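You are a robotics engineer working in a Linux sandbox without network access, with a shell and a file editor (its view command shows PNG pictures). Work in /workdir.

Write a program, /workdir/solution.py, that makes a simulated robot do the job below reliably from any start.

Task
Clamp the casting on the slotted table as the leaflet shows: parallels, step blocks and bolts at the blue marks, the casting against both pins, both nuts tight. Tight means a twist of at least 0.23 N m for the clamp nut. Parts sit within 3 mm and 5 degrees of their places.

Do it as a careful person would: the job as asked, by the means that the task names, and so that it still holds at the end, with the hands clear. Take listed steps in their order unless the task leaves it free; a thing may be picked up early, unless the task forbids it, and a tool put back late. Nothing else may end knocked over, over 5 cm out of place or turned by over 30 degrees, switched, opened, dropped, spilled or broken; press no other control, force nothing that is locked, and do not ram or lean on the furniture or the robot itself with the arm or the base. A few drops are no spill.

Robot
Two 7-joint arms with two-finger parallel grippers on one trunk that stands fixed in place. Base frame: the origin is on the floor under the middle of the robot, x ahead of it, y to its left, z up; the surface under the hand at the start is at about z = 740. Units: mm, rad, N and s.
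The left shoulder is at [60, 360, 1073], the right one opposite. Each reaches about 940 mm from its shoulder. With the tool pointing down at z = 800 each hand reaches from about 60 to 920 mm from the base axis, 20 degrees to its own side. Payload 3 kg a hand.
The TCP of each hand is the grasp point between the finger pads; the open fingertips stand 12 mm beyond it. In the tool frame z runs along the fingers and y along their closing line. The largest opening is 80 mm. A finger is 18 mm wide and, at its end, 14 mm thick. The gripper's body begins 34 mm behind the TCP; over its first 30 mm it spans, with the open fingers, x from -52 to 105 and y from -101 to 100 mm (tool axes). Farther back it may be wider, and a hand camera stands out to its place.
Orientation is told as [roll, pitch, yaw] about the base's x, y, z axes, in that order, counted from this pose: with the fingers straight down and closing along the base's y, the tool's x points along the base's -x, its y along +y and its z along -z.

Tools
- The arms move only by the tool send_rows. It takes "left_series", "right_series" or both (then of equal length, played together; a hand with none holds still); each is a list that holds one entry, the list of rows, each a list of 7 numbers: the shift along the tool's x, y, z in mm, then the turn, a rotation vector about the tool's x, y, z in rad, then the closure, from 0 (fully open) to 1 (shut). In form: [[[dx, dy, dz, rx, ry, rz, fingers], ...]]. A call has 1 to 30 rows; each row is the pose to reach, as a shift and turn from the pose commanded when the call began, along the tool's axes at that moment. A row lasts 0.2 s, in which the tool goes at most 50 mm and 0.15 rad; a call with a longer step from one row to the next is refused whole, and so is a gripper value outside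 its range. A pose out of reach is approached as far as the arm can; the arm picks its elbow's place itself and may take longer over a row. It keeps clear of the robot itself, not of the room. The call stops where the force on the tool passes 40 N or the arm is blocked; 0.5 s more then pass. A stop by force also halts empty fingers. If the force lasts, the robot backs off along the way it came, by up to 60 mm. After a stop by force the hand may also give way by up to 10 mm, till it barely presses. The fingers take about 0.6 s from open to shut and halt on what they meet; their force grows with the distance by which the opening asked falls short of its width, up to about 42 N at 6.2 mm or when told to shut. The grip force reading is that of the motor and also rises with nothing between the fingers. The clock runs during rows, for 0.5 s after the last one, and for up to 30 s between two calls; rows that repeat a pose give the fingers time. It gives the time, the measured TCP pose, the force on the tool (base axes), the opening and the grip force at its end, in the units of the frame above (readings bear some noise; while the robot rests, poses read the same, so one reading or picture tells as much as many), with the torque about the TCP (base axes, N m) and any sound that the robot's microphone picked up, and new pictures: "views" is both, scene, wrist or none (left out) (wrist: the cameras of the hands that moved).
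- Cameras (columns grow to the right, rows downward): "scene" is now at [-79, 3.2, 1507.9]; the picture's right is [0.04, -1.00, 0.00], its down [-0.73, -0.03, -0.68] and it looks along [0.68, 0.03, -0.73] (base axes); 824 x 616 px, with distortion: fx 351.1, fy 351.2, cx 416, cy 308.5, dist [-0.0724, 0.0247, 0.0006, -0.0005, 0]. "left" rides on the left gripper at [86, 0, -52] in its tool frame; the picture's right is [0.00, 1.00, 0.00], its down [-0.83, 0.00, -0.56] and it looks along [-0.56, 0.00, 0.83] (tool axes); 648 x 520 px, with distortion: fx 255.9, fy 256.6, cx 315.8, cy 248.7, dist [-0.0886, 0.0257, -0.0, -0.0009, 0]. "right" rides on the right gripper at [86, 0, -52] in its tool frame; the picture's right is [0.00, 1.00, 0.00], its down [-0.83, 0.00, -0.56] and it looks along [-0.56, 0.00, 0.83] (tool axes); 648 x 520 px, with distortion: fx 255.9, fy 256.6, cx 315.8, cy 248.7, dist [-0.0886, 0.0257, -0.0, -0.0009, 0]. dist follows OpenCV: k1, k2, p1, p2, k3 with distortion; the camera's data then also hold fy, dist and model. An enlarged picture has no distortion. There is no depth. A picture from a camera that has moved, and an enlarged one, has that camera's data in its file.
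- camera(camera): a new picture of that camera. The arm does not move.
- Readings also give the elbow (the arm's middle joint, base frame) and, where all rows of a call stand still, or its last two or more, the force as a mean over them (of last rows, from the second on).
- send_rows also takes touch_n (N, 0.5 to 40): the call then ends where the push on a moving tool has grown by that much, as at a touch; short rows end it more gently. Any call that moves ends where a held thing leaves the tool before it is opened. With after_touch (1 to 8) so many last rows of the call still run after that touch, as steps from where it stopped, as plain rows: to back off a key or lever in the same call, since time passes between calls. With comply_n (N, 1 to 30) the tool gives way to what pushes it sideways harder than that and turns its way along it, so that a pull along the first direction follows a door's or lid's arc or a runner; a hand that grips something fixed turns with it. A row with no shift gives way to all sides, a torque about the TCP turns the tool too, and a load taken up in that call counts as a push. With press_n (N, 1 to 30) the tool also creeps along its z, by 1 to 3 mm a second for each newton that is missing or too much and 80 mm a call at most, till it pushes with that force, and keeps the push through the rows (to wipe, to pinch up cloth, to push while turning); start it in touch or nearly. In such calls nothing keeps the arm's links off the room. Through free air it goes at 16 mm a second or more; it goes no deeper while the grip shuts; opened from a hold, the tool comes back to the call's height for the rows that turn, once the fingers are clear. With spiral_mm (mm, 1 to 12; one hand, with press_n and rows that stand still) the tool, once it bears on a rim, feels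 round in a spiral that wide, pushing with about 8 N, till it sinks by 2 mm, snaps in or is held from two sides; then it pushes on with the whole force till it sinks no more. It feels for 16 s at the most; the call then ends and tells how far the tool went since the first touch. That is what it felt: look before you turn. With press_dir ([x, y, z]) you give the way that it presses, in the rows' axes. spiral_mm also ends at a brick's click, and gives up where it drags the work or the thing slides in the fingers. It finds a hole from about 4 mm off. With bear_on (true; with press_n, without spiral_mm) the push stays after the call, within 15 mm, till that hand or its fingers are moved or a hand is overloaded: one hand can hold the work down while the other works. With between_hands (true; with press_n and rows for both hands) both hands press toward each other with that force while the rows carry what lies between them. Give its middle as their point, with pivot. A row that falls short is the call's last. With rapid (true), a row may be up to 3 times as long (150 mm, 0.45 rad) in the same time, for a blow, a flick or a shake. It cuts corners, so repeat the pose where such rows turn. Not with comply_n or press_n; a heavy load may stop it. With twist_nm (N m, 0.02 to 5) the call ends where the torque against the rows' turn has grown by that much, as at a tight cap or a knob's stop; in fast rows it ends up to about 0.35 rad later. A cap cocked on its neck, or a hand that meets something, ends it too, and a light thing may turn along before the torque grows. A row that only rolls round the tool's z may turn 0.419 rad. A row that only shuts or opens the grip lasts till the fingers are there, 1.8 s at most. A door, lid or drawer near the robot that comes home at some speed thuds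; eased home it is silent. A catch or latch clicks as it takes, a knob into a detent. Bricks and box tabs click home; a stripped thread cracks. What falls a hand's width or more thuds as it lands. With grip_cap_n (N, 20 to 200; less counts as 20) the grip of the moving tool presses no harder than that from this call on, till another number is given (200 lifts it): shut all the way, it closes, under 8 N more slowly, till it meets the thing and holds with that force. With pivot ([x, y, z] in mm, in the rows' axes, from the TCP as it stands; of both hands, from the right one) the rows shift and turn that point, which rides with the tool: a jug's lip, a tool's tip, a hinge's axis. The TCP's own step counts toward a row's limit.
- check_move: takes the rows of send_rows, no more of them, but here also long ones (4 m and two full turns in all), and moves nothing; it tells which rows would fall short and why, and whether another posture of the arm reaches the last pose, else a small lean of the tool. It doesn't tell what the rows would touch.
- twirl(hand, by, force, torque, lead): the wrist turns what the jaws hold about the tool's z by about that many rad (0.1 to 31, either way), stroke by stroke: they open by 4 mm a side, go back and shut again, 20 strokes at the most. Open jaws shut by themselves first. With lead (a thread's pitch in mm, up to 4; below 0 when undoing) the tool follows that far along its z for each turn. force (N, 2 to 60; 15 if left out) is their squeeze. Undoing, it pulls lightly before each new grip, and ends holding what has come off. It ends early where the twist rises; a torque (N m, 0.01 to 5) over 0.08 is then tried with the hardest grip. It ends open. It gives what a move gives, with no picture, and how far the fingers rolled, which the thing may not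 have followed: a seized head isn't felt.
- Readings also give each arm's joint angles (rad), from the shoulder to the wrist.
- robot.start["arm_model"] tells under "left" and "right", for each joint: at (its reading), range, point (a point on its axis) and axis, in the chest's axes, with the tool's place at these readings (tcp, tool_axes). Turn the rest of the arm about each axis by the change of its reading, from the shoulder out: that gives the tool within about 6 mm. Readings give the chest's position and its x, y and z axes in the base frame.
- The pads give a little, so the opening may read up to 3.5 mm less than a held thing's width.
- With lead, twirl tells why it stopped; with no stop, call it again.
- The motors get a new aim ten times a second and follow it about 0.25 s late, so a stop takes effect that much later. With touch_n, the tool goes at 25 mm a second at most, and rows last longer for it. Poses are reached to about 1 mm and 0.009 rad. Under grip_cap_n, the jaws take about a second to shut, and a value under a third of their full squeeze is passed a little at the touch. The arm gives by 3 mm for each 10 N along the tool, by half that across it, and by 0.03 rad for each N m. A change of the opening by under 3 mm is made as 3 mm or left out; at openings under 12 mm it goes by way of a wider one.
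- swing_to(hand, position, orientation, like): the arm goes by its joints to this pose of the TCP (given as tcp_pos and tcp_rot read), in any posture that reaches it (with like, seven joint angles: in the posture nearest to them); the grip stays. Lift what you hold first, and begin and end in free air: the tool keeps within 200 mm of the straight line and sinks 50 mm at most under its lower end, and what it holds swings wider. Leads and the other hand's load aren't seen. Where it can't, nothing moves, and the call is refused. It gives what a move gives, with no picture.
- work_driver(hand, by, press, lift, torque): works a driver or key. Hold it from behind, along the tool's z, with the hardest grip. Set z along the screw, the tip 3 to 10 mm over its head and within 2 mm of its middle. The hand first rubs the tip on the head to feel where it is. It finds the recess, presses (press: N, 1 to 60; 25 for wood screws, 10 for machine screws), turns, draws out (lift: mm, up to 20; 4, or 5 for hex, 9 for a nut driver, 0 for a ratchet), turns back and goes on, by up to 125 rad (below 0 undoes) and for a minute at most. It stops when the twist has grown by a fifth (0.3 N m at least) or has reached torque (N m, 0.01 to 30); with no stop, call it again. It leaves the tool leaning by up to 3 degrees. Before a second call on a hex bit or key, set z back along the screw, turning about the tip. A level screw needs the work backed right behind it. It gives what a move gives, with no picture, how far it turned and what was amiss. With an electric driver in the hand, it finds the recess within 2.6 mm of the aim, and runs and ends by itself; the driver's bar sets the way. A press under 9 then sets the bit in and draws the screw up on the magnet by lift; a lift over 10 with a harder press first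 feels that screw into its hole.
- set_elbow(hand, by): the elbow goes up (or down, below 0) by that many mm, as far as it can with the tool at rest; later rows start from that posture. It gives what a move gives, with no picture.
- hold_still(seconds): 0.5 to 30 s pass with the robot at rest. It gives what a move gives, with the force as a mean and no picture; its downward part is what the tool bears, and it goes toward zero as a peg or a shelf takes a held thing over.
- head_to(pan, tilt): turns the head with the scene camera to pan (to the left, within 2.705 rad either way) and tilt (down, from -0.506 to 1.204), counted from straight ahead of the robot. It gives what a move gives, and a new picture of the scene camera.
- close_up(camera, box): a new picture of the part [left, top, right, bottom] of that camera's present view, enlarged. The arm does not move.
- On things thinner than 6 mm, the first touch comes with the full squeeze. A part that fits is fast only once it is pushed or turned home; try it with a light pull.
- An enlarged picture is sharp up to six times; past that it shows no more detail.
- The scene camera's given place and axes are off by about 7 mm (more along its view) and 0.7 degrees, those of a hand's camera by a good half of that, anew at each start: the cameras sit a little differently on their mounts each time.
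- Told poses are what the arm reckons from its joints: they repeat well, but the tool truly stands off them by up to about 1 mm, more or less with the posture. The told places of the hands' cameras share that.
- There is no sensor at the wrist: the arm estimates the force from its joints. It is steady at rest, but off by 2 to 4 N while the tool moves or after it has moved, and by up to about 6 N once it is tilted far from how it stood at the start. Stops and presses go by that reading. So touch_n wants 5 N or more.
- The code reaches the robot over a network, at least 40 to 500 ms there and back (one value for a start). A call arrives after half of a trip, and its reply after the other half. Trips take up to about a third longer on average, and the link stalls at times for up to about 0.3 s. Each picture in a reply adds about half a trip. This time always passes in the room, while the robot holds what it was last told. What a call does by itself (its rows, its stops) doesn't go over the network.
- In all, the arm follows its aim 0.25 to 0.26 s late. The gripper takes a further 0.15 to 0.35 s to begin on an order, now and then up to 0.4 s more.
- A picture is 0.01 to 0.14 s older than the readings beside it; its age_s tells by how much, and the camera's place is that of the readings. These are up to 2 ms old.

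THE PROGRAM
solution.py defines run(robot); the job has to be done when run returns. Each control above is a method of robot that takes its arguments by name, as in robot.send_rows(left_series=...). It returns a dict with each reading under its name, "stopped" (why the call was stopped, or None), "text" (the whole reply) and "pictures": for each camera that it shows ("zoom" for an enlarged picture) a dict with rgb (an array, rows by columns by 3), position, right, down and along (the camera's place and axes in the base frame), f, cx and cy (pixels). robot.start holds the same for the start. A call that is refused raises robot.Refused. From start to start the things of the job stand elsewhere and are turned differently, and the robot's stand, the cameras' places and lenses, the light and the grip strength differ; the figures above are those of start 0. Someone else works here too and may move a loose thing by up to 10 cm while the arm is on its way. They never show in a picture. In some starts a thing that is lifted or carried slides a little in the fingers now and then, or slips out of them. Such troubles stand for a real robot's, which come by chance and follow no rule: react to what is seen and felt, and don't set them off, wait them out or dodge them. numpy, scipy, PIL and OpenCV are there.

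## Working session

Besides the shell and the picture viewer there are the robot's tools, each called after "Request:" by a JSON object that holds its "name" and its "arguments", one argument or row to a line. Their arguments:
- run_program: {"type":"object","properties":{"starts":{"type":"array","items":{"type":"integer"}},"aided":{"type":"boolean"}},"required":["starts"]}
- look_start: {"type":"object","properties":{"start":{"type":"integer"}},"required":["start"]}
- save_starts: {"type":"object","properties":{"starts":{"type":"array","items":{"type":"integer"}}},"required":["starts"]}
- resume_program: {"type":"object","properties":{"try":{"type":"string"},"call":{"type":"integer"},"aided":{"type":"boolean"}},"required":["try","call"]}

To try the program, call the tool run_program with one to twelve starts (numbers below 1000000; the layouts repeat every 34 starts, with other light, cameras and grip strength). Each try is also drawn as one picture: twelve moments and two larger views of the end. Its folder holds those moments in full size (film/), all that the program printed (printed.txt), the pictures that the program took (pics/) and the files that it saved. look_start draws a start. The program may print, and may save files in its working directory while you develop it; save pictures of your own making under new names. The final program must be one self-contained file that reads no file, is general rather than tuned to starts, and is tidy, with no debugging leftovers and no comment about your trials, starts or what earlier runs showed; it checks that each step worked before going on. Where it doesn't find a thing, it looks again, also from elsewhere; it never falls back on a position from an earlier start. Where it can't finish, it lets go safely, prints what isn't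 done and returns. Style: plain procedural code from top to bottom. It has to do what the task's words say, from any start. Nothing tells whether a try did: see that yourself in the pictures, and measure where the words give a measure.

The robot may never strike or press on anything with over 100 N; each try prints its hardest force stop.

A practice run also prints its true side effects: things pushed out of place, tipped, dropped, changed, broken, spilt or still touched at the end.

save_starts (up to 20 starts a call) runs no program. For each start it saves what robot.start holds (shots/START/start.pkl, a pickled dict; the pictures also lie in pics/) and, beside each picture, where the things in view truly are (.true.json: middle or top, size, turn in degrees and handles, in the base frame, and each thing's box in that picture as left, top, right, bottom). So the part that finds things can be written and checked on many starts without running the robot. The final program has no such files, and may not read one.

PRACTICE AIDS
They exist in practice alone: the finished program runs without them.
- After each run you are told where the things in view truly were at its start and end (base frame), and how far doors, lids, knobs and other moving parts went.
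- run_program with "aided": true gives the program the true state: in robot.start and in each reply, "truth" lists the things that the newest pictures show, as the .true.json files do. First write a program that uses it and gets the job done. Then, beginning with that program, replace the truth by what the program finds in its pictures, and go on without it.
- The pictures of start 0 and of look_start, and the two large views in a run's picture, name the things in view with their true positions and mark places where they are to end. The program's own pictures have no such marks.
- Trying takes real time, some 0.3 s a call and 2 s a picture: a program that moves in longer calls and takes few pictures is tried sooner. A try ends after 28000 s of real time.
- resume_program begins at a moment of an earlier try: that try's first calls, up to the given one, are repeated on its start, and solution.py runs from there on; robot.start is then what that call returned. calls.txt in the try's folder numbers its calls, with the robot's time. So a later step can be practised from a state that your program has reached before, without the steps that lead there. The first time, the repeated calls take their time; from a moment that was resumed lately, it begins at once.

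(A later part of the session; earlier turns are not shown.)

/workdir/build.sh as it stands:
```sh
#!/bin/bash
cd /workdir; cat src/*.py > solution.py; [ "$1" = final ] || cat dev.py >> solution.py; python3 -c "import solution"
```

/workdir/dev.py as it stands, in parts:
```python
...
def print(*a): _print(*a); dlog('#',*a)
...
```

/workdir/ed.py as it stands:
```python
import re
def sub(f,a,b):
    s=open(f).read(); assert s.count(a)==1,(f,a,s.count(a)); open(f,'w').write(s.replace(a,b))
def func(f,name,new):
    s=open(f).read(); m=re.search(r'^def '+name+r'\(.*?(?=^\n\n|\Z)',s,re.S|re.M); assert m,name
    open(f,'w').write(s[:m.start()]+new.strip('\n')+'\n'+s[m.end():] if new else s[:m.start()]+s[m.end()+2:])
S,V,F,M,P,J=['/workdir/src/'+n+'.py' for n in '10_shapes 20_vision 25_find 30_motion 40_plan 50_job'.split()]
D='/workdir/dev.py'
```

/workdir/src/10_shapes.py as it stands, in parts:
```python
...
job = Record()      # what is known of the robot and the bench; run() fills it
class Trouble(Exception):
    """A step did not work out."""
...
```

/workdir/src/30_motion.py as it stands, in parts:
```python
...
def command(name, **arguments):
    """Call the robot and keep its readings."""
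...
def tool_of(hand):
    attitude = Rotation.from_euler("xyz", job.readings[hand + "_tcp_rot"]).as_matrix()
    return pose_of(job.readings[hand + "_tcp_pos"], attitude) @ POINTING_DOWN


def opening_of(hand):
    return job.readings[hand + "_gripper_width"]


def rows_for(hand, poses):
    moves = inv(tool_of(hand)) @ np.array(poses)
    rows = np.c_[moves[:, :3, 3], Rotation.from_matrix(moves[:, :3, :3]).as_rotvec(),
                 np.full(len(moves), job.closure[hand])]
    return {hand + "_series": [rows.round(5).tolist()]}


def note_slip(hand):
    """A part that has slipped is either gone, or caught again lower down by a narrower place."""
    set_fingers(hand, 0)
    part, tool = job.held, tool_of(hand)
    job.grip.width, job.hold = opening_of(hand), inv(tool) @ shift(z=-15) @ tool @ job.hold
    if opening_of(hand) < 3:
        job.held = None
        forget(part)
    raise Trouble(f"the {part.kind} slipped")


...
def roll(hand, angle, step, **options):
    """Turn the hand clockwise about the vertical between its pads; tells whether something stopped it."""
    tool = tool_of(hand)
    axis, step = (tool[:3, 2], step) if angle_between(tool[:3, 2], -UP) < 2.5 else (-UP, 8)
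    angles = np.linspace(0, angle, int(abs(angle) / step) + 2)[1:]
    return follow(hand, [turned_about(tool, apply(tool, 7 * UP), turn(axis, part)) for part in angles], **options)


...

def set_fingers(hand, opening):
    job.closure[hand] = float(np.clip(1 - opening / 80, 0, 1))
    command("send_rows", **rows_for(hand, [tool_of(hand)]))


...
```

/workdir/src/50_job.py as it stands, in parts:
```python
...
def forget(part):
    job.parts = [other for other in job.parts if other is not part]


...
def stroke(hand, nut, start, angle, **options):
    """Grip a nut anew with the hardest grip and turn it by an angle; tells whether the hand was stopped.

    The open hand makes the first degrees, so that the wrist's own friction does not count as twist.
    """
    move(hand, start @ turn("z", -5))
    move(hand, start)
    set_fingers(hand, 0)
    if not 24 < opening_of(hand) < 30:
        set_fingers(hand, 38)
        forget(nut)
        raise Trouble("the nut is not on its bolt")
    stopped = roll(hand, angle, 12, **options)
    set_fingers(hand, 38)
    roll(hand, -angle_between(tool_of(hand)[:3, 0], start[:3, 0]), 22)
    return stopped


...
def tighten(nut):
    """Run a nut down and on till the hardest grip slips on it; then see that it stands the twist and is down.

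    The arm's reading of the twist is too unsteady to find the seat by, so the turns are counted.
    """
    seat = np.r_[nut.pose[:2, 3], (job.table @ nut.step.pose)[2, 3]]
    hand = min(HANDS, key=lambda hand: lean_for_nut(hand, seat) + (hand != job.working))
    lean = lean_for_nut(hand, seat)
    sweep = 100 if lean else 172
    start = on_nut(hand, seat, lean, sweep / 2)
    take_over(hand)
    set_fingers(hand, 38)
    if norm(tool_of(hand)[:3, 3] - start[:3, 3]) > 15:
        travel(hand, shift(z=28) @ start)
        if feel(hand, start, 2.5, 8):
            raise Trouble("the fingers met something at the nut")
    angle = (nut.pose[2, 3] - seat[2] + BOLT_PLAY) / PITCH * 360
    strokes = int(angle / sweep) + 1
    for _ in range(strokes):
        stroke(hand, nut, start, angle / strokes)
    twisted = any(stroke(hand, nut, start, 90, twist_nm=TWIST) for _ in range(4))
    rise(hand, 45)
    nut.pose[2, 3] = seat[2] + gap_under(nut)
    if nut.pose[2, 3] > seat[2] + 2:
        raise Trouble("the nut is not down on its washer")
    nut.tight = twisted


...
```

Request:
{"name": "run_program", "arguments": {
  "starts": [115,117,112,118,120,121,123,124,125,141],
  "aided": true
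}}

```text
start 115: the program ran to its end; ended at 1779 s after 842 calls; force stops 0; side effects: none; picture: runs/034_start115/film.png
truly, at the start (base frame, mm): slotted table middle [583.0, 20.0, 756.0], turned -77.0 degrees; aluminium casting middle [722.0, 368.0, 768.0], turned 164.0 degrees; stop pin middle [481.0, 437.0, 775.0], turned 108.0 degrees; tee bolt middle [505.0, 394.0, 796.0], turned -107.0 degrees; steel parallel middle [722.0, -332.0, 761.0], turned 87.0 degrees; step block middle [685.0, 228.0, 773.0], turned -172.0 degrees; strap clamp middle [611.0, 381.0, 766.0], turned -107.0 degrees; clamp washer middle [562.0, 292.0, 762.0], turned -107.0 degrees; stop pin middle [405.0, -396.0, 763.0], turned 33.0 degrees; tee bolt middle [494.0, -301.0, 796.0], turned -89.0 degrees; steel parallel middle [667.0, -290.0, 761.0], turned -132.0 degrees; step block middle [672.0, -214.0, 773.0], turned 108.0 degrees; strap clamp middle [600.0, -319.0, 766.0], turned -89.0 degrees; clamp washer middle [578.0, -220.0, 762.0], turned -89.0 degrees; clamp nut middle [465.0, 273.0, 760.0], turned -37.0 degrees; clamp nut middle [406.0, -209.0, 748.0], turned -128.0 degrees
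truly, at the end (base frame, mm): slotted table middle [583.0, 20.0, 756.0], turned -77.0 degrees; aluminium casting middle [584.0, 19.0, 806.0], turned 103.0 degrees; stop pin middle [609.0, 57.0, 783.0], turned 103.0 degrees; tee bolt middle [570.0, 79.0, 798.0], turned -173.0 degrees; steel parallel middle [596.0, 23.0, 781.0], turned 103.0 degrees; step block middle [593.0, -79.0, 793.0], turned -78.0 degrees; strap clamp middle [569.0, 87.0, 820.0], turned 102.0 degrees; clamp washer middle [570.0, 79.0, 829.0], turned -157.0 degrees; stop pin middle [622.0, -2.0, 783.0], turned 58.0 degrees; tee bolt middle [596.0, -38.0, 798.0], turned -83.0 degrees; steel parallel middle [569.0, 17.0, 781.0], turned -77.0 degrees; step block middle [550.0, 114.0, 793.0], turned -77.0 degrees; strap clamp middle [598.0, -48.0, 820.0], turned -77.0 degrees; clamp washer middle [595.0, -38.0, 829.0], turned -82.0 degrees; clamp nut middle [570.0, 79.0, 840.0], turned 79.0 degrees; clamp nut middle [596.0, -38.0, 840.0], turned -1.0 degrees
Mishap: the left hand did not get there.
Mishap: the strap slipped.
Mishap: the strap slipped.
The casting is clamped.

start 117: the program ran to its end; ended at 1559 s after 861 calls; force stops 0; side effects: none; picture: runs/034_start117/film.png
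truly, at the start (base frame, mm): slotted table middle [683.0, 16.0, 756.0], turned -85.0 degrees; aluminium casting middle [741.0, 365.0, 768.0], turned -92.0 degrees; stop pin middle [607.0, 444.0, 747.0], turned 13.0 degrees; tee bolt middle [550.0, 314.0, 796.0], turned -73.0 degrees; steel parallel middle [698.0, -400.0, 761.0], turned 55.0 degrees; step block middle [785.0, 270.0, 773.0], turned -116.0 degrees; strap clamp middle [645.0, 363.0, 766.0], turned -73.0 degrees; clamp washer middle [655.0, 261.0, 762.0], turned -73.0 degrees; stop pin middle [550.0, -355.0, 775.0], turned 5.0 degrees; tee bolt middle [539.0, -271.0, 796.0], turned -114.0 degrees; steel parallel middle [674.0, -368.0, 761.0], turned 70.0 degrees; step block middle [715.0, -281.0, 773.0], turned -6.0 degrees; strap clamp middle [628.0, -332.0, 766.0], turned -114.0 degrees; clamp washer middle [649.0, -232.0, 762.0], turned -114.0 degrees; clamp nut middle [519.0, 249.0, 754.0], turned 170.0 degrees; clamp nut middle [547.0, -209.0, 760.0], turned 130.0 degrees
truly, at the end (base frame, mm): slotted table middle [683.0, 16.0, 756.0], turned -85.0 degrees; aluminium casting middle [683.0, 16.0, 806.0], turned -85.0 degrees; stop pin middle [714.0, 49.0, 783.0], turned -142.0 degrees; tee bolt middle [679.0, 76.0, 798.0], turned -91.0 degrees; steel parallel middle [698.0, 16.0, 781.0], turned 94.0 degrees; step block middle [663.0, 114.0, 793.0], turned -86.0 degrees; strap clamp middle [678.0, 84.0, 820.0], turned 95.0 degrees; clamp washer middle [678.0, 75.0, 829.0], turned -87.0 degrees; stop pin middle [719.0, -11.0, 783.0], turned 50.0 degrees; tee bolt middle [689.0, -44.0, 798.0], turned -91.0 degrees; steel parallel middle [668.0, 15.0, 781.0], turned 94.0 degrees; step block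 middle [679.0, -84.0, 793.0], turned -85.0 degrees; strap clamp middle [689.0, -53.0, 820.0], turned -84.0 degrees; clamp washer middle [688.0, -44.0, 829.0], turned -66.0 degrees; clamp nut middle [679.0, 76.0, 840.0], turned -61.0 degrees; clamp nut middle [689.0, -44.0, 840.0], turned -91.0 degrees
Mishap: the pin does not find its way in.
Mishap: the right bolt does not sit in its place.
Mishap: the strap slipped.
Mishap: the nut slipped.
The casting is clamped.

start 112: the program ran to its end; ended at 1415 s after 736 calls; force stops 0; side effects: none; picture: runs/034_start112/film.png
truly, at the start (base frame, mm): slotted table middle [677.0, -10.0, 756.0], turned -83.0 degrees; aluminium casting middle [753.0, 334.0, 768.0], turned 27.0 degrees; stop pin middle [545.0, 387.0, 763.0], turned 47.0 degrees; tee bolt middle [550.0, 267.0, 796.0], turned -89.0 degrees; steel parallel middle [866.0, -370.0, 756.0], turned -167.0 degrees; step block middle [787.0, 180.0, 773.0], turned 39.0 degrees; strap clamp middle [655.0, 288.0, 766.0], turned -89.0 degrees; clamp washer middle [636.0, 188.0, 762.0], turned -89.0 degrees; stop pin middle [635.0, -391.0, 775.0], turned 143.0 degrees; tee bolt middle [605.0, -316.0, 796.0], turned -98.0 degrees; steel parallel middle [759.0, -381.0, 761.0], turned 117.0 degrees; step block middle [778.0, -271.0, 773.0], turned -131.0 degrees; strap clamp middle [706.0, -351.0, 766.0], turned -98.0 degrees; clamp washer middle [701.0, -249.0, 762.0], turned -98.0 degrees; clamp nut middle [540.0, 188.0, 760.0], turned -173.0 degrees; clamp nut middle [512.0, -304.0, 748.0], turned -159.0 degrees
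truly, at the end (base frame, mm): slotted table middle [677.0, -10.0, 756.0], turned -83.0 degrees; aluminium casting middle [678.0, -11.0, 806.0], turned -82.0 degrees; stop pin middle [707.0, 24.0, 783.0], turned 53.0 degrees; tee bolt middle [670.0, 49.0, 798.0], turned -88.0 degrees; steel parallel middle [663.0, -12.0, 781.0], turned -83.0 degrees; step block middle [653.0, 86.0, 793.0], turned -83.0 degrees; strap clamp middle [668.0, 58.0, 820.0], turned 97.0 degrees; clamp washer middle [670.0, 49.0, 829.0], turned -105.0 degrees; stop pin middle [715.0, -36.0, 783.0], turned 165.0 degrees; tee bolt middle [685.0, -70.0, 798.0], turned -88.0 degrees; steel parallel middle [692.0, -8.0, 781.0], turned -81.0 degrees; step block middle [679.0, -110.0, 793.0], turned -82.0 degrees; strap clamp middle [686.0, -79.0, 820.0], turned -84.0 degrees; clamp washer middle [685.0, -70.0, 829.0], turned -89.0 degrees; clamp nut middle [685.0, -70.0, 840.0], turned -36.0 degrees; clamp nut middle [670.0, 49.0, 840.0], turned 7.0 degrees
The casting is clamped.

start 118: the program ran to its end; ended at 1220 s after 715 calls; force stops 0; side effects: none; picture: runs/034_start118/film.png
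truly, at the start (base frame, mm): slotted table middle [673.0, 40.0, 756.0], turned -103.0 degrees; aluminium casting middle [709.0, 397.0, 768.0], turned 136.0 degrees; stop pin middle [575.0, 452.0, 763.0], turned 60.0 degrees; tee bolt middle [510.0, 336.0, 796.0], turned -93.0 degrees; steel parallel middle [808.0, -280.0, 745.0], turned 92.0 degrees; step block middle [718.0, 293.0, 773.0], turned -20.0 degrees; strap clamp middle [615.0, 351.0, 766.0], turned -93.0 degrees; clamp washer middle [591.0, 252.0, 762.0], turned -93.0 degrees; stop pin middle [563.0, -366.0, 775.0], turned -126.0 degrees; tee bolt middle [541.0, -333.0, 796.0], turned -77.0 degrees; steel parallel middle [707.0, -315.0, 761.0], turned -77.0 degrees; step block middle [698.0, -172.0, 773.0], turned 161.0 degrees; strap clamp middle [648.0, -328.0, 766.0], turned -77.0 degrees; clamp washer middle [606.0, -236.0, 762.0], turned -77.0 degrees; clamp nut middle [512.0, 298.0, 760.0], turned 78.0 degrees; clamp nut middle [545.0, -172.0, 748.0], turned 41.0 degrees
truly, at the end (base frame, mm): slotted table middle [673.0, 40.0, 756.0], turned -103.0 degrees; aluminium casting middle [674.0, 40.0, 806.0], turned 78.0 degrees; stop pin middle [712.0, 62.0, 783.0], turned 42.0 degrees; tee bolt middle [686.0, 99.0, 798.0], turned -108.0 degrees; steel parallel middle [657.0, 43.0, 781.0], turned -103.0 degrees; step block middle [683.0, 140.0, 793.0], turned -103.0 degrees; strap clamp middle [688.0, 107.0, 820.0], turned 77.0 degrees; clamp washer middle [686.0, 99.0, 829.0], turned -120.0 degrees; stop pin middle [699.0, 4.0, 783.0], turned -60.0 degrees; tee bolt middle [661.0, -18.0, 798.0], turned -18.0 degrees; step block middle [640.0, -55.0, 793.0], turned -103.0 degrees; strap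 clamp middle [659.0, -28.0, 820.0], turned -104.0 degrees; clamp washer middle [661.0, -18.0, 829.0], turned -28.0 degrees; clamp nut middle [686.0, 99.0, 840.0], turned -123.0 degrees; clamp nut middle [661.0, -18.0, 840.0], turned 111.0 degrees; clamp parts board middle [608.0, 306.0, 752.0], turned -93.0 degrees
The casting is clamped.

start 120: the program ran to its end; ended at 1418 s after 772 calls; force stops 0; side effects: none; picture: runs/034_start120/film.png
truly, at the start (base frame, mm): slotted table middle [654.0, -1.0, 756.0], turned -93.0 degrees; aluminium casting middle [738.0, 395.0, 768.0], turned -119.0 degrees; stop pin middle [520.0, 320.0, 775.0], turned -52.0 degrees; tee bolt middle [559.0, 301.0, 796.0], turned -80.0 degrees; steel parallel middle [804.0, -411.0, 745.0], turned 79.0 degrees; step block middle [803.0, 273.0, 773.0], turned 35.0 degrees; strap clamp middle [659.0, 339.0, 766.0], turned -80.0 degrees; clamp washer middle [657.0, 237.0, 762.0], turned -80.0 degrees; stop pin middle [607.0, -475.0, 763.0], turned -126.0 degrees; tee bolt middle [538.0, -397.0, 796.0], turned -79.0 degrees; steel parallel middle [751.0, -343.0, 761.0], turned -154.0 degrees; step block middle [652.0, -200.0, 752.0], turned -5.0 degrees; strap clamp middle [645.0, -397.0, 766.0], turned -79.0 degrees; clamp washer middle [607.0, -302.0, 762.0], turned -79.0 degrees; clamp nut middle [572.0, 171.0, 760.0], turned 25.0 degrees; clamp nut middle [496.0, -356.0, 760.0], turned -79.0 degrees
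truly, at the end (base frame, mm): slotted table middle [654.0, -1.0, 756.0], turned -93.0 degrees; aluminium casting middle [654.0, -2.0, 806.0], turned 87.0 degrees; stop pin middle [689.0, 27.0, 783.0], turned -48.0 degrees; tee bolt middle [656.0, 59.0, 798.0], turned -98.0 degrees; step block middle [648.0, 98.0, 793.0], turned -93.0 degrees; strap clamp middle [657.0, 67.0, 820.0], turned 85.0 degrees; clamp washer middle [657.0, 58.0, 829.0], turned -100.0 degrees; stop pin middle [686.0, -33.0, 783.0], turned -118.0 degrees; tee bolt middle [650.0, -61.0, 798.0], turned -99.0 degrees; steel parallel middle [639.0, -1.0, 781.0], turned -93.0 degrees; step block middle [636.0, -99.0, 793.0], turned -93.0 degrees; strap clamp middle [649.0, -70.0, 820.0], turned -93.0 degrees; clamp washer middle [650.0, -61.0, 829.0], turned -83.0 degrees; clamp nut middle [656.0, 59.0, 840.0], turned 165.0 degrees; clamp nut middle [650.0, -61.0, 840.0], turned 94.0 degrees; clamp parts board middle [632.0, -353.0, 752.0], turned -79.0 degrees
The casting is clamped.

start 121: the program ran to its end; ended at 1401 s after 746 calls; force stops 0; side effects: none; picture: runs/034_start121/film.png
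truly, at the start (base frame, mm): slotted table middle [644.0, 48.0, 756.0], turned -111.0 degrees; aluminium casting middle [672.0, 540.0, 764.0], turned -112.0 degrees; stop pin middle [531.0, 465.0, 775.0], turned 165.0 degrees; tee bolt middle [522.0, 378.0, 796.0], turned -73.0 degrees; steel parallel middle [809.0, -270.0, 749.0], turned 28.0 degrees; step block middle [786.0, 422.0, 761.0], turned 109.0 degrees; strap clamp middle [617.0, 427.0, 766.0], turned -73.0 degrees; clamp washer middle [627.0, 326.0, 762.0], turned -73.0 degrees; stop pin middle [514.0, -359.0, 763.0], turned -106.0 degrees; tee bolt middle [530.0, -240.0, 796.0], turned -90.0 degrees; steel parallel middle [712.0, -314.0, 761.0], turned 157.0 degrees; step block middle [671.0, -176.0, 773.0], turned -96.0 degrees; strap clamp middle [635.0, -260.0, 766.0], turned -90.0 degrees; clamp washer middle [615.0, -160.0, 762.0], turned -90.0 degrees; clamp nut middle [606.0, 269.0, 760.0], turned -136.0 degrees; clamp nut middle [525.0, -148.0, 760.0], turned 127.0 degrees
truly, at the end (base frame, mm): slotted table middle [644.0, 48.0, 756.0], turned -111.0 degrees; aluminium casting middle [645.0, 48.0, 806.0], turned 69.0 degrees; stop pin middle [686.0, 63.0, 783.0], turned 133.0 degrees; tee bolt middle [666.0, 104.0, 798.0], turned -117.0 degrees; steel parallel middle [630.0, 53.0, 781.0], turned 69.0 degrees; step block middle [669.0, 143.0, 793.0], turned -112.0 degrees; strap clamp middle [669.0, 111.0, 820.0], turned 67.0 degrees; clamp washer middle [667.0, 104.0, 829.0], turned -102.0 degrees; stop pin middle [664.0, 8.0, 783.0], turned -85.0 degrees; tee bolt middle [622.0, -8.0, 798.0], turned -117.0 degrees; steel parallel middle [657.0, 42.0, 781.0], turned -112.0 degrees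; step block middle [596.0, -40.0, 793.0], turned -111.0 degrees; strap clamp middle [619.0, -17.0, 820.0], turned -112.0 degrees; clamp washer middle [623.0, -8.0, 829.0], turned -83.0 degrees; clamp nut middle [666.0, 104.0, 840.0], turned -23.0 degrees; clamp nut middle [623.0, -8.0, 840.0], turned -108.0 degrees
Mishap: the right bolt does not sit in its place.
The casting is clamped.

start 123: the program ran to its end; ended at 1487 s after 795 calls; force stops 1, the hardest at 40 N; side effects: none; picture: runs/034_start123/film.png
truly, at the start (base frame, mm): slotted table middle [711.0, 140.0, 756.0], turned -84.0 degrees; aluminium casting middle [803.0, 530.0, 763.0], turned -16.0 degrees; stop pin middle [679.0, 497.0, 775.0], turned 72.0 degrees; tee bolt middle [604.0, 442.0, 796.0], turned -97.0 degrees; steel parallel middle [794.0, -195.0, 761.0], turned 91.0 degrees; step block middle [771.0, 306.0, 773.0], turned -64.0 degrees; strap clamp middle [711.0, 450.0, 766.0], turned -97.0 degrees; clamp washer middle [679.0, 353.0, 762.0], turned -97.0 degrees; stop pin middle [494.0, -206.0, 763.0], turned -1.0 degrees; tee bolt middle [577.0, -182.0, 796.0], turned -81.0 degrees; steel parallel middle [744.0, -176.0, 761.0], turned -81.0 degrees; step block middle [740.0, -62.0, 773.0], turned 44.0 degrees; strap clamp middle [684.0, -185.0, 766.0], turned -81.0 degrees; clamp washer middle [649.0, -90.0, 762.0], turned -81.0 degrees; clamp nut middle [555.0, 356.0, 760.0], turned -156.0 degrees; clamp nut middle [588.0, -65.0, 760.0], turned 180.0 degrees
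truly, at the end (base frame, mm): slotted table middle [710.0, 140.0, 756.0], turned -84.0 degrees; aluminium casting middle [711.0, 141.0, 806.0], turned -84.0 degrees; stop pin middle [741.0, 174.0, 783.0], turned 73.0 degrees; tee bolt middle [703.0, 200.0, 798.0], turned -90.0 degrees; steel parallel middle [725.0, 142.0, 781.0], turned 96.0 degrees; step block middle [688.0, 238.0, 793.0], turned -84.0 degrees; strap clamp middle [703.0, 208.0, 820.0], turned 95.0 degrees; clamp washer middle [703.0, 200.0, 829.0], turned -90.0 degrees; stop pin middle [747.0, 114.0, 783.0], turned 49.0 degrees; tee bolt middle [716.0, 81.0, 798.0], turned -89.0 degrees; steel parallel middle [697.0, 140.0, 781.0], turned -84.0 degrees; step block middle [708.0, 40.0, 793.0], turned -83.0 degrees; strap clamp middle [716.0, 72.0, 820.0], turned -83.0 degrees; clamp washer middle [715.0, 81.0, 829.0], turned -49.0 degrees; clamp nut middle [703.0, 200.0, 840.0], turned -41.0 degrees; clamp nut middle [716.0, 81.0, 840.0], turned -30.0 degrees
Mishap: the right bolt does not sit in its place.
Mishap: the nut is not where it was.
The casting is clamped.

start 124: the program ran to its end; ended at 1629 s after 829 calls; force stops 0; side effects: none; picture: runs/034_start124/film.png
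truly, at the start (base frame, mm): slotted table middle [643.0, -70.0, 756.0], turned -88.0 degrees; aluminium casting middle [666.0, 297.0, 768.0], turned 130.0 degrees; stop pin middle [498.0, 357.0, 763.0], turned 166.0 degrees; tee bolt middle [479.0, 234.0, 796.0], turned -86.0 degrees; steel parallel middle [783.0, -447.0, 745.0], turned -68.0 degrees; step block middle [679.0, 183.0, 773.0], turned 52.0 degrees; strap clamp middle [583.0, 260.0, 766.0], turned -86.0 degrees; clamp washer middle [569.0, 159.0, 762.0], turned -86.0 degrees; stop pin middle [391.0, -422.0, 763.0], turned -132.0 degrees; tee bolt middle [520.0, -432.0, 796.0], turned -81.0 degrees; steel parallel middle [686.0, -426.0, 761.0], turned -81.0 degrees; step block middle [701.0, -252.0, 761.0], turned 100.0 degrees; strap clamp middle [627.0, -436.0, 766.0], turned -81.0 degrees; clamp washer middle [592.0, -340.0, 762.0], turned -81.0 degrees; clamp nut middle [521.0, 133.0, 760.0], turned 166.0 degrees; clamp nut middle [509.0, -212.0, 748.0], turned -106.0 degrees
truly, at the end (base frame, mm): slotted table middle [643.0, -70.0, 756.0], turned -88.0 degrees; aluminium casting middle [644.0, -69.0, 806.0], turned 92.0 degrees; stop pin middle [677.0, -99.0, 783.0], turned 159.0 degrees; tee bolt middle [641.0, -10.0, 798.0], turned -94.0 degrees; steel parallel middle [629.0, -71.0, 781.0], turned 92.0 degrees; step block middle [634.0, -168.0, 793.0], turned -88.0 degrees; strap clamp middle [641.0, -1.0, 820.0], turned 92.0 degrees; clamp washer middle [641.0, -10.0, 829.0], turned -143.0 degrees; stop pin middle [675.0, -39.0, 783.0], turned -111.0 degrees; tee bolt middle [646.0, -130.0, 798.0], turned -93.0 degrees; step block middle [628.0, 28.0, 793.0], turned -88.0 degrees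; strap clamp middle [645.0, -140.0, 820.0], turned -89.0 degrees; clamp washer middle [645.0, -130.0, 829.0], turned -52.0 degrees; clamp nut middle [646.0, -130.0, 840.0], turned -83.0 degrees; clamp nut middle [641.0, -10.0, 840.0], turned 20.0 degrees; clamp parts board middle [615.0, -392.0, 752.0], turned -81.0 degrees
The casting is clamped.

start 125: the program ran to its end; ended at 1263 s after 742 calls; force stops 0; side effects: none; picture: runs/034_start125/film.png
truly, at the start (base frame, mm): slotted table middle [692.0, 26.0, 756.0], turned -110.0 degrees; aluminium casting middle [816.0, 426.0, 768.0], turned 11.0 degrees; stop pin middle [524.0, 361.0, 763.0], turned -13.0 degrees; tee bolt middle [605.0, 335.0, 796.0], turned -79.0 degrees; steel parallel middle [813.0, -399.0, 745.0], turned -110.0 degrees; step block middle [809.0, 345.0, 773.0], turned -16.0 degrees; strap clamp middle [705.0, 374.0, 766.0], turned -79.0 degrees; clamp washer middle [704.0, 272.0, 762.0], turned -79.0 degrees; stop pin middle [556.0, -406.0, 763.0], turned -151.0 degrees; tee bolt middle [553.0, -308.0, 796.0], turned -97.0 degrees; steel parallel middle [738.0, -358.0, 761.0], turned 80.0 degrees; step block middle [740.0, -178.0, 769.0], turned -41.0 degrees; strap clamp middle [655.0, -341.0, 766.0], turned -97.0 degrees; clamp washer middle [647.0, -239.0, 762.0], turned -97.0 degrees; clamp nut middle [514.0, 272.0, 748.0], turned -117.0 degrees; clamp nut middle [597.0, -232.0, 760.0], turned -164.0 degrees
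truly, at the end (base frame, mm): slotted table middle [691.0, 26.0, 756.0], turned -110.0 degrees; aluminium casting middle [692.0, 26.0, 806.0], turned -110.0 degrees; stop pin middle [733.0, 42.0, 783.0], turned -26.0 degrees; tee bolt middle [711.0, 82.0, 798.0], turned -116.0 degrees; steel parallel middle [677.0, 32.0, 781.0], turned 70.0 degrees; step block middle [715.0, 123.0, 793.0], turned -110.0 degrees; strap clamp middle [714.0, 90.0, 820.0], turned 69.0 degrees; clamp washer middle [711.0, 82.0, 829.0], turned -109.0 degrees; stop pin middle [712.0, -14.0, 783.0], turned -99.0 degrees; tee bolt middle [671.0, -31.0, 798.0], turned -115.0 degrees; step block middle [646.0, -64.0, 793.0], turned -111.0 degrees; strap clamp middle [667.0, -40.0, 820.0], turned -111.0 degrees; clamp washer middle [671.0, -31.0, 829.0], turned -85.0 degrees; clamp nut middle [711.0, 82.0, 840.0], turned -4.0 degrees; clamp nut middle [671.0, -30.0, 840.0], turned -13.0 degrees; clamp parts board middle [655.0, -295.0, 752.0], turned -97.0 degrees
The casting is clamped.

start 141: the program ran to its end; ended at 1430 s after 771 calls; force stops 0; side effects: none; picture: runs/034_start141/film.png
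truly, at the start (base frame, mm): slotted table middle [621.0, 74.0, 756.0], turned -100.0 degrees; aluminium casting middle [717.0, 494.0, 765.0], turned -91.0 degrees; stop pin middle [451.0, 472.0, 763.0], turned 45.0 degrees; tee bolt middle [550.0, 388.0, 796.0], turned -89.0 degrees; steel parallel middle [754.0, -375.0, 761.0], turned -159.0 degrees; step block middle [811.0, 354.0, 768.0], turned 128.0 degrees; strap clamp middle [654.0, 410.0, 766.0], turned -89.0 degrees; clamp washer middle [636.0, 309.0, 762.0], turned -89.0 degrees; stop pin middle [579.0, -271.0, 775.0], turned -142.0 degrees; tee bolt middle [564.0, -216.0, 796.0], turned -115.0 degrees; steel parallel middle [734.0, -302.0, 761.0], turned 163.0 degrees; step block middle [809.0, -233.0, 773.0], turned -69.0 degrees; strap clamp middle [651.0, -277.0, 766.0], turned -115.0 degrees; clamp washer middle [675.0, -178.0, 762.0], turned -115.0 degrees; clamp nut middle [519.0, 325.0, 760.0], turned -11.0 degrees; clamp nut middle [637.0, -79.0, 754.0], turned 158.0 degrees
truly, at the end (base frame, mm): slotted table middle [621.0, 74.0, 756.0], turned -100.0 degrees; aluminium casting middle [622.0, 74.0, 806.0], turned -100.0 degrees; stop pin middle [659.0, 98.0, 783.0], turned 35.0 degrees; tee bolt middle [631.0, 133.0, 798.0], turned -106.0 degrees; step block middle [626.0, 173.0, 793.0], turned -100.0 degrees; strap clamp middle [633.0, 141.0, 820.0], turned 80.0 degrees; clamp washer middle [632.0, 134.0, 829.0], turned -110.0 degrees; stop pin middle [649.0, 39.0, 783.0], turned -77.0 degrees; tee bolt middle [610.0, 15.0, 798.0], turned -105.0 degrees; steel parallel middle [607.0, 77.0, 781.0], turned 79.0 degrees; step block middle [593.0, -22.0, 793.0], turned -100.0 degrees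; strap clamp middle [608.0, 7.0, 820.0], turned -99.0 degrees; clamp washer middle [610.0, 16.0, 829.0], turned -74.0 degrees; clamp nut middle [631.0, 133.0, 840.0], turned 119.0 degrees; clamp nut middle [610.0, 15.0, 840.0], turned -31.0 degrees; clamp parts board middle [650.0, 365.0, 752.0], turned -89.0 degrees
The casting is clamped.
```

```bash
cd /workdir; cp -r src src_bak34; ls runs/034_start123 | grep -v "^[dv][0-9]"; grep -B3 -A4 "STOP.*limit" runs/034_start123/dev.txt | cut -c1-200; grep -B8 "pin does not find" runs/034_start117/dev.txt | cut -c1-200; grep -h GAP runs/034*/dev.txt | awk '{print $5}' | sort -n | tr '\n' ' '; cat > t45.py <<'E'
import glob,re,sys,collections,numpy as np
np.set_printoptions(precision=1,suppress=True)
R=collections.defaultdict(list)
for f in sorted(glob.glob(sys.argv[1])):
    last={}
    for m in re.finditer(r'sits v\d+ ([a-z ]+) (True|False) \S+ \[(.*?)\] \S+ true \[(.*?)\] (\S+)',open(f).read()): last[m[1]]=np.r_[np.fromstring(m[4],sep=' '),float(m[5])]
    for k,v in last.items():
        R[k].append(v)
        if np.linalg.norm(v[:3])>2.3 or (k.split()[-1] in('strap','block','parallel','casting') and abs(v[3])>2): print(f,k,v)
for k,v in R.items(): v=np.array(v); print(k,len(v),v.mean(0),v.std(0))
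E
python3 t45.py 'runs/03[234]*/dev.txt'
```

```text
calls.txt
dev.txt
film
film.png
pics
printed.txt
solution.py
[300 606s] plan bolt 2.6s left cost 4.8 w 10 open 22 at [ 0.   0.  80.5] lean 0/0
[303 609s]   pick_up v62 bolt 0.86 err [ 0.2  0.5 -0.3] tilt 0.2/0 dyaw 0.5
[303 609s]   pick_up v62 bolt 0.86 err [ 0.2  0.5 -0.3] tilt 0.2/0 dyaw 0.5
[307 612s] STOP send_rows stopped in row 1 (left hand): the force on the tool passed its limit at 40 N (the readings are from after the stop); the commanded pose is now the measured one
[311 618s]   measure_table v63 table 0.83 err [-0.2  0.  -0.4] tilt 0.2/0 dyaw 0.3
[311 618s]   sits v63 right bolt True 0.86 [-0.6  0.2  0. ] 0.4 true [-1.2  0.8  0.5] 0 tilt 0
[311 618s] ==== STEP right step block
[319 630s] stock v64 1.6s block0.83 | block err [ 0.3 -0.2  0. ] tilt 0.0/0 dyaw 0.1
[140 371s]   sits v33 right pin True 0.82 [0.3 0.3 0. ] 0.1 true [-0.5  0.1  0. ] -45 tilt 0
[140 371s] ==== STEP left pin
[148 381s] stock v34 0.7s strap0.70 pin0.69 | pin err [ 0.3 -1.2  0.3] tilt 90.0/90 dyaw 0.1
[149 382s] plan pin 1.5s left cost 21.1 w 14 open 26 at [-0.   9.6 41.4] lean 50/40
[152 387s]   pick_up v36 pin 0.81 err [0.4 0.2 0.2] tilt 90.2/90 dyaw -0.1
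[152 387s]   pick_up v36 pin 0.81 err [0.4 0.2 0.2] tilt 90.3/90 dyaw -0.1
[160 404s]   hold v37 0.8s 0.79 moved [-2.4 -1.   1.6] [-0.  -0.2  0. ] err [-1.7 -0.9  0.1] tilt 0.2/0 dyaw -23.1
[160 404s]   measure_table v37 table 0.66 err [ 1.5  1.1 -0.2] tilt 0.1/0 dyaw -0.4
[190 454s] # Mishap: the pin does not find its way in.
0.00 0.00 0.10 0.15 0.16 0.25 0.31 0.33 0.43 0.49 0.49 0.59 0.59 0.63 0.63 0.63 0.74 0.76 0.80 0.93 runs/032_start108/dev.txt right nut [ 2.5  0.2 -0.  35. ]
runs/032_start86/dev.txt back parallel [-1.2 -2.3  0.  -1. ]
runs/032_start86/dev.txt left strap [ 1.5 -1.8 -0.5 -1. ]
runs/032_start87/dev.txt left strap [-0.2 -1.6 -0.5 -5. ]
runs/032_start91/dev.txt back parallel [-152.5  -35.4  -31.    35. ]
runs/033_start114/dev.txt left strap [-0.1 -2.3 -0.5  0. ]
runs/033_start117/dev.txt front parallel [-0.6  2.3  0.   0. ]
runs/033_start119/dev.txt right strap [ 2.5 -0.3 -0.5 -1. ]
runs/033_start119/dev.txt right nut [ 2.5 -0.1 -0.  42. ]
back parallel 30 [-5.  -1.3 -1.   1. ] [27.4  6.4  5.6  6.3]
front parallel 30 [-0.3  0.3  0.  -0.1] [0.8 0.7 0.  0.5]
right pin 30 [ 0.1 -0.1  0.   7.7] [ 0.4  0.4  0.  27.5]
left pin 30 [ 0.2 -0.1  0.  -5.3] [ 0.4  0.4  0.  24.6]
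casting 30 [ 0.6 -0.1 -0.6  0. ] [0.4 0.7 0.  0.5]
left bolt 30 [ 0.1 -0.1  0.5 -0.2] [0.7 0.5 0.  0.9]
right bolt 30 [-0.2 -0.1  0.5 -0.4] [0.8 0.6 0.  1. ]
right step block 30 [ 0.1 -0.2  0.  -0.1] [0.9 0.6 0.  0.6]
left step block 29 [ 0.4 -0.1  0.  -0.2] [0.7 0.7 0.  0.5]
left strap 29 [ 0.2 -0.7 -0.5 -0.7] [0.8 0.7 0.2 1.1]
right strap 29 [-0.  -0.3 -0.5 -0.3] [1.  0.7 0.  0.8]
right washer 29 [-0.1 -0.  -0.5  5. ] [ 0.9  0.6  0.  22.6]
left washer 29 [ 0.  -0.3 -0.5  0.9] [ 0.8  0.7  0.2 19.3]
right nut 29 [0.3 0.  0.  7.6] [ 1.   0.4  0.  23.1]
left nut 27 [-0.2 -0.2  0.  -2.9] [ 0.9  0.4  0.  22.6]
```

```bash
cd /workdir && for r in 032_start87 034_start121 034_start120; do echo $r; grep -h "left strap\b.*True\|left strap\b.*False\|stroke.* [5-7][0-9]\.[0-9 ] .*strap\|plan nut" runs/$r/dev.txt | cut -c1-200; done; sed -n 303,311p runs/034_start123/calls.txt; grep -A12 "STEP right bolt" runs/034_start123/dev.txt | grep "sits.*bolt" | cut -c1-200
```

```text
032_start87
[363 814s]   sits v70 left strap True 0.86 [ 0.8 -0.1 -0. ] 0.2 true [ 1.7 -0.9 -0.5] 0 tilt 0
[457 939s] plan nut 1.0s right cost 5.0 w 28 open 40 at [ 0.   0.  15.3] lean 0/0
[594 1284s] plan nut 1.2s left cost 4.9 w 28 open 40 at [ 0.   0.  15.3] lean 0/0
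[678 1536s]   stroke 10 165 {} False rolled 165 (27.2, 43.0) off [ 0.7 -0.2 -0.4] bolt[-0.1 61.1 25. ]-3 strap[-0.4 67.4 48. ]-2 nut[ 0.5 62.4 68. ]29
[685 1556s]   stroke 11 165 {} False rolled 165 (26.6, 43.1) off [ 0.7  0.4 -0.7] bolt[-1.6 59.4 25. ]-4 strap[-0.4 67.4 48. ]-2 nut[-1.6 59.4 68. ]-137
[692 1574s]   stroke 12 165 {} False rolled 165 (26.8, 42.8) off [ 0.6  0.5 -0.4] bolt[-1.6 59.4 26. ]-5 strap[-0.4 67.4 48. ]-3 nut[-1.6 59.4 68. ]95
[699 1593s]   stroke 13 165 {} False rolled 165 (26.9, 42.6) off [-0.3 -0.5  0.3] bolt[-1.6 59.4 26. ]-5 strap[-0.4 67.4 48. ]-3 nut[-1.6 59.4 68. ]94
[718 1638s]   stroke 16 90 {'twist_nm': 0.26} True rolled 1 (27.1, 42.5) off [ 1.2 -0.1 -0.3] bolt[-1.6 59.4 26. ]-5 strap[-0.4 67.4 48. ]-4 nut[-1.6 59.4 68. ]92
[731 1652s]   sits v98 left strap False 0.74 [-1.  -0.8  0. ] 4.8 true [-0.2 -1.6 -0.5] -5 tilt 0
[737 1658s]   sits v100 left strap True 0.78 [-1.2 -1.3  0. ] 4.5 true [-0.2 -1.6 -0.5] -5 tilt 0
034_start121
[385 792s]   sits v76 left strap True 0.86 [0.  0.4 0. ] 0.5 true [ 0.4 -0.3 -0.5] -1 tilt 0
[477 925s] plan nut 1.2s right cost 5.1 w 28 open 40 at [ 0.   0.  15.3] lean 0/0
[612 1292s] plan nut 1.3s left cost 5.0 w 28 open 40 at [ 0.   0.  15.3] lean 0/0
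[696 1574s]   stroke 10 162 {} False rolled 162 (27.3, 36.3) off [0.1 0.2 0.6] bolt[ 1.2 59.8 25. ]-2 strap[ 0.5 67.  48. ]-1 nut[ 1.2 59.8 68. ]55
[703 1593s]   stroke 11 162 {} False rolled 162 (26.5, 35.8) off [0.2 0.3 0.3] bolt[ 1.2 59.8 25. ]-3 strap[ 0.5 67.  48. ]-1 nut[ 1.2 59.8 68. ]-105
[710 1614s]   stroke 12 162 {} False rolled 162 (26.8, 35.9) off [ 0.9 -0.2 -0.3] bolt[ 0.3 59.4 26. ]-6 strap[ 0.5 67.  48. ]-1 nut[ 0.7 58.5 68. ]103
[717 1635s]   stroke 13 162 {} False rolled 162 (27.3, 36.3) off [0.5 0.1 0.1] bolt[ 0.3 59.4 26. ]-6 strap[ 0.5 67.  48. ]-1 nut[ 0.3 59.4 68. ]89
[730 1670s]   stroke 15 90 {'twist_nm': 0.26} True rolled 0 (26.8, 35.5) off [ 0.1 -0.6  0.3] bolt[ 0.3 59.4 26. ]-6 strap[ 0.5 67.  48. ]-2 nut[ 0.3 59.4 68. ]88
[743 1685s]   sits v104 left strap True 0.87 [ 0.  -0.9 -0. ] 1.2 true [ 0.8 -1.2 -0.5] -2 tilt 0
034_start120
[390 813s]   sits v72 left strap True 0.84 [ 0.2 -0.1  0.1] 0.3 true [ 0.4  0.1 -0.5] -1 tilt 0
[482 948s] plan nut 1.0s right cost 5.0 w 28 open 40 at [ 0.   0.  15.3] lean 0/0
[631 1384s] plan nut 1.3s left cost 5.0 w 28 open 40 at [ 0.   0.  15.3] lean 0/0
[715 1666s]   stroke 10 169 {} False rolled 169 (27.5, 23.1) off [0.2 0.4 0.2] bolt[-1.5 59.1 25. ]-3 strap[-1.  68.1 48. ]-2 nut[-1.5 59.1 68. ]150
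[722 1693s]   stroke 11 169 {} False rolled 170 (26.8, 23.4) off [-0.2 -0.3  0.7] bolt[-1.6 60.1 26. ]-5 strap[-1.  68.1 48. ]-2 nut[-1.6 60.1 68. ]-17
[729 1714s]   stroke 12 169 {} False rolled 169 (27.5, 22.9) off [-0.3 -0.9  0.1] bolt[-1.5 59.1 26. ]-5 strap[-1.  68.1 48. ]-2 nut[-1.5 59.1 68. ]-99
[736 1732s]   stroke 13 169 {} False rolled 169 (27.3, 22.9) off [0.9 0.4 0.3] bolt[-1.6 60.1 26. ]-5 strap[-1.  68.1 48. ]-2 nut[-1.5 59.1 68. ]-100
[749 1765s]   stroke 15 90 {'twist_nm': 0.26} False rolled 90 (27.5, 22.8) off [ 0.1 -0.8  0.3] bolt[-1.6 60.1 26. ]-5 strap[-1.  68.1 48. ]-2 nut[-1.5 59.1 68. ]-102
[756 1778s]   stroke 16 90 {'twist_nm': 0.26} True rolled 49 (27.1, 23.0) off [-0.   0.8 -0.1] bolt[-1.6 60.1 26. ]-5 strap[-1.  68.1 48. ]-2 nut[-1.6 60.1 68. ]-102
[769 1792s]   sits v100 left strap True 0.84 [-0.6 -0.3  0. ] 1.8 true [-0.6 -0.9 -0.5] -2 tilt 0
303 589.5 s close_up
304 591.2 s send_rows
305 592.8 s send_rows
306 594.5 s send_rows
307 595.8 s send_rows
308 597.4 s send_rows
309 599.0 s send_rows
310 601.7 s send_rows
311 601.9 s close_up
[270 569s]   sits v53 right bolt False 0.83 [-2.5  0.2  0. ] 0.2 true [-3.3  0.   0.5] -1 tilt 0
[299 604s]   sits v60 right bolt False 0.86 [-2.7  0.2  0. ] 0.2 true [-3.3  0.   0.5] -1 tilt 0
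[311 618s]   sits v63 right bolt True 0.86 [-0.6  0.2  0. ] 0.4 true [-1.2  0.8  0.5] 0 tilt 0
```

```bash
cd /workdir && cat > t46.py <<'E'
import glob,re,sys,numpy as np
rows=[]
for f in sorted(glob.glob('runs/0[23]*/dev.txt')):
    if int(f[5:8])<27: continue
    t=open(f).read()
    for side in('right','left'):
        s=re.findall(side+r' strap \w+ \S+ \[(.*?)\] (\S+) true \[(.*?)\] (\S+)',t)
        if f'STEP {side} nut' not in t or len(s)<2: continue
        blk=t[t.rindex(f'STEP {side} nut'):].split('GAP')[0]
        st=re.findall(r'stroke (\d+) .*\(\S+, (\S+)\).*strap\[.*?\](\S+)',blk)
        if st: rows.append((float(st[0][1]),f[5:17],side,s[0][3],[x[2] for x in st],s[-1][3],s[-1][1],st[-1][0]))
for r in sorted(rows):
    if r[0]>33 or abs(float(r[5]))>=2: print(*r)
print([int(r[0]) for r in sorted(rows) if r[2]=='left'])
E
python3 t46.py | tr -d "',"
```

```text
23.1 034_start120 left -1 [-2 -2 -2 -2 -2 -2] -2 1.8 16
33.7 031_start77/ left 0 [1 1 1 1 1] 0 0.2 14
33.8 031_start79/ right 1 [2 2 2 2 1] 2 1.3 15
33.8 033_start116 right 0 [0 0 0 0 0] 0 0.1 15
33.9 031_start79/ left 1 [-0 -0 -0 -0 -1] -1 1.2 15
33.9 033_start116 left 0 [-1 -1 -1 -1 -1] -1 1.3 15
34.1 029_start57/ right 0 [-1 -1 0 -1 -1] 0 0.1 15
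34.2 029_start57/ left 0 [-1 -1 -1 -1 -1] -1 1.6 15
34.2 031_start77/ right -1 [2 2 1 1 1] 0 1.1 15
34.7 034_start141 left 0 [-0 -0 -0 -0 -0] 0 0.1 15
34.8 034_start141 right 1 [1 1 1 1 1] 1 1.0 15
35.9 031_start76/ right 0 [-1 -1 -1 -1 -1] -1 0.5 15
35.9 033_start113 left 0 [1 1 1 1 1] 1 0.4 14
36.0 032_start106 left 0 [-0 -1 -1 -1 -1] -1 1.2 15
36.1 032_start106 right 0 [-0 -0 -0 -0 -0] 0 0.4 15
36.1 033_start113 right 0 [-0 -0 -0 -0 -0] 0 0.3 14
36.1 034_start121 right -1 [-1 -1 -1 -1 -1] -1 0.3 15
36.3 034_start121 left -1 [-1 -1 -1 -1 -2] -2 1.2 15
36.8 031_start76/ left -1 [-1 -1 -1 -1 -1] -1 1.1 15
37.1 027_start74/ left 0 [-1 -1 -1 -1 -1] -1 0.6 15
37.2 027_start74/ right 0 [1 -0 -0 -0 -0] 0 0.8 14
37.4 031_start82/ right 0 [0 0 0 -1 -1] 0 0.2 14
37.7 033_start114 left 1 [-0 -0 -0 -0 -0] 0 0.8 15
37.9 031_start82/ left 0 [0 0 0 -1 -1] -1 0.7 15
38.3 033_start114 right 0 [-1 -1 -1 -1 -1] -1 1.1 15
38.8 034_start115 right 0 [0 0 0 0 0] 0 0.8 14
39.2 034_start115 left 0 [-1 -1 -1 -1 -1] -1 0.6 15
40.1 027_start71/ right 0 [0 0 0 0 0] 0 0.1 15
40.4 031_start80/ right 1 [1 1 1 1 1] 1 0.7 14
40.5 027_start71/ left 0 [-1 -1 -1 -1 -1] -1 0.7 15
40.6 031_start80/ left 0 [-0 -0 -0 -1 -1] -1 1.1 15
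41.0 033_start109 left 0 [-0 -0 -1 -1 -1] -1 0.8 15
41.0 033_start111 right 1 [1 1 1 0 0] 1 0.9 14
41.1 033_start109 right 1 [1 1 1 1 1] 1 1.1 15
41.8 033_start119 left 0 [1 1 1 -0 -0] 0 0.5 15
42.1 034_start124 right 0 [0 0 0 -1 -1] -1 0.3 15
42.4 034_start124 left 0 [0 0 0 0 0] 0 0.4 15
42.5 033_start119 right 0 [-0 -1 -1 -1 -1] -1 0.9 15
43.0 032_start87/ left 0 [-2 -2 -3 -3 -4] -5 4.5 16
43.2 032_start87/ right 0 [1 1 1 1 1] 0 0.0 15
43.3 032_start108 right 0 [1 0 0 -1 -1] -1 0.1 15
43.5 032_start108 left -1 [-1 -1 -1 -1 -1] -1 0.6 14
43.7 029_start88/ left 0 [0 0 0 0 0] 0 0.1 23
44.0 029_start88/ right 0 [0 0 0 -1 -1] 0 0.1 14
45.0 031_start83/ left 0 [-1 -1 -1 -1 -1] -1 0.6 14
45.0 031_start83/ right -1 [0 0 0 0 -1] 0 0.2 15
[21 22 22 22 22 23 23 24 25 25 26 26 27 27 28 28 28 29 29 30 30 30 32 32 32 33 33 33 34 34 35 36 36 36 37 37 37 39 40 40 41 41 42 43 43 43 45]
```

```bash
cd /workdir && sed -n 1,40p src/10_shapes.py && python3 - <<'E'
from ed import *
sub(M,'''def set_fingers(hand, opening):
    job.closure[hand] = float(np.clip(1 - opening / 80, 0, 1))
    command("send_rows", **rows_for(hand, [tool_of(hand)]))
''','''def set_fingers(hand, opening, **options):
    job.closure[hand] = float(np.clip(1 - opening / 80, 0, 1))
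    command("send_rows", **rows_for(hand, [tool_of(hand)]), **options)
''')
sub(J,'''    """Grip a nut anew with the hardest grip and turn it by an angle; tells whether the hand was stopped.
''','''    """Grip a nut anew and turn it by an angle; tells whether the hand was stopped.
''')
sub(J,'''    set_fingers(hand, 0)
    if not 24 < opening_of(hand) < 30:
        set_fingers(hand, 38)
        forget(nut)
        raise Trouble("the nut is not on its bolt")
    stopped = roll(hand, angle, 12, **options)
    set_fingers(hand, 38)
''','''    set_fingers(hand, 0, grip_cap_n=NUT_GRIP)
    gripped = 24 < opening_of(hand) < 30
    stopped = gripped and roll(hand, angle, 12, **options)
    set_fingers(hand, 38, grip_cap_n=200)
    if not gripped:
        forget(nut)
        raise Trouble("the nut is not on its bolt")
''')
sub(J,'Run a nut down and on till the hardest grip slips on it;','Run a nut down and on till a firm grip slips on it;')
E
```

```text
"""Clamp the casting on the slotted table, step by step as the leaflet shows.

The hand cameras are calibrated on the table's blue marks. Every part is found by
fitting its shape to the edges in the pictures, gripped where the hand has room,
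measured again in the fingers, set in its place and checked there.
Units are mm, N and degrees; poses are 4 x 4 matrices.
"""
from types import SimpleNamespace as Record

import cv2
import numpy as np
from numpy.linalg import inv, norm
from scipy.optimize import least_squares
from scipy.spatial import ConvexHull
from scipy.spatial.transform import Rotation

cv2.setNumThreads(1)

BENCH_Z = 740.0
HANDS = {"left": 1, "right": -1}
UP = np.array([0.0, 0.0, 1.0])
PITCH = 1.5         # of the bolts' thread
BOLT_PLAY = 1.7     # how far a nut may draw its bolt up before it is tight, with some to spare
TWIST = 0.26        # N m; a nut has to stand 0.23

job = Record()      # what is known of the robot and the bench; run() fills it


class Trouble(Exception):
    """A step did not work out."""


# ---------------------------------------------------------------- poses

def pose_of(position=(0, 0, 0), axes=np.eye(3)):
    pose = np.eye(4)
    pose[:3, :3], pose[:3, 3] = axes, position
    return pose
```

```bash
cd /workdir && python3 - <<'E'
from ed import *
sub(S,'''TWIST = 0.26        # N m; a nut has to stand 0.23
''','''TWIST = 0.26        # N m; a nut has to stand 0.23
NUT_GRIP = 32       # slips at about twice that twist; a harder one would drag the strap round
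''')
E
echo "87 124" > back; ./build.sh
```

```text
(no output)
```

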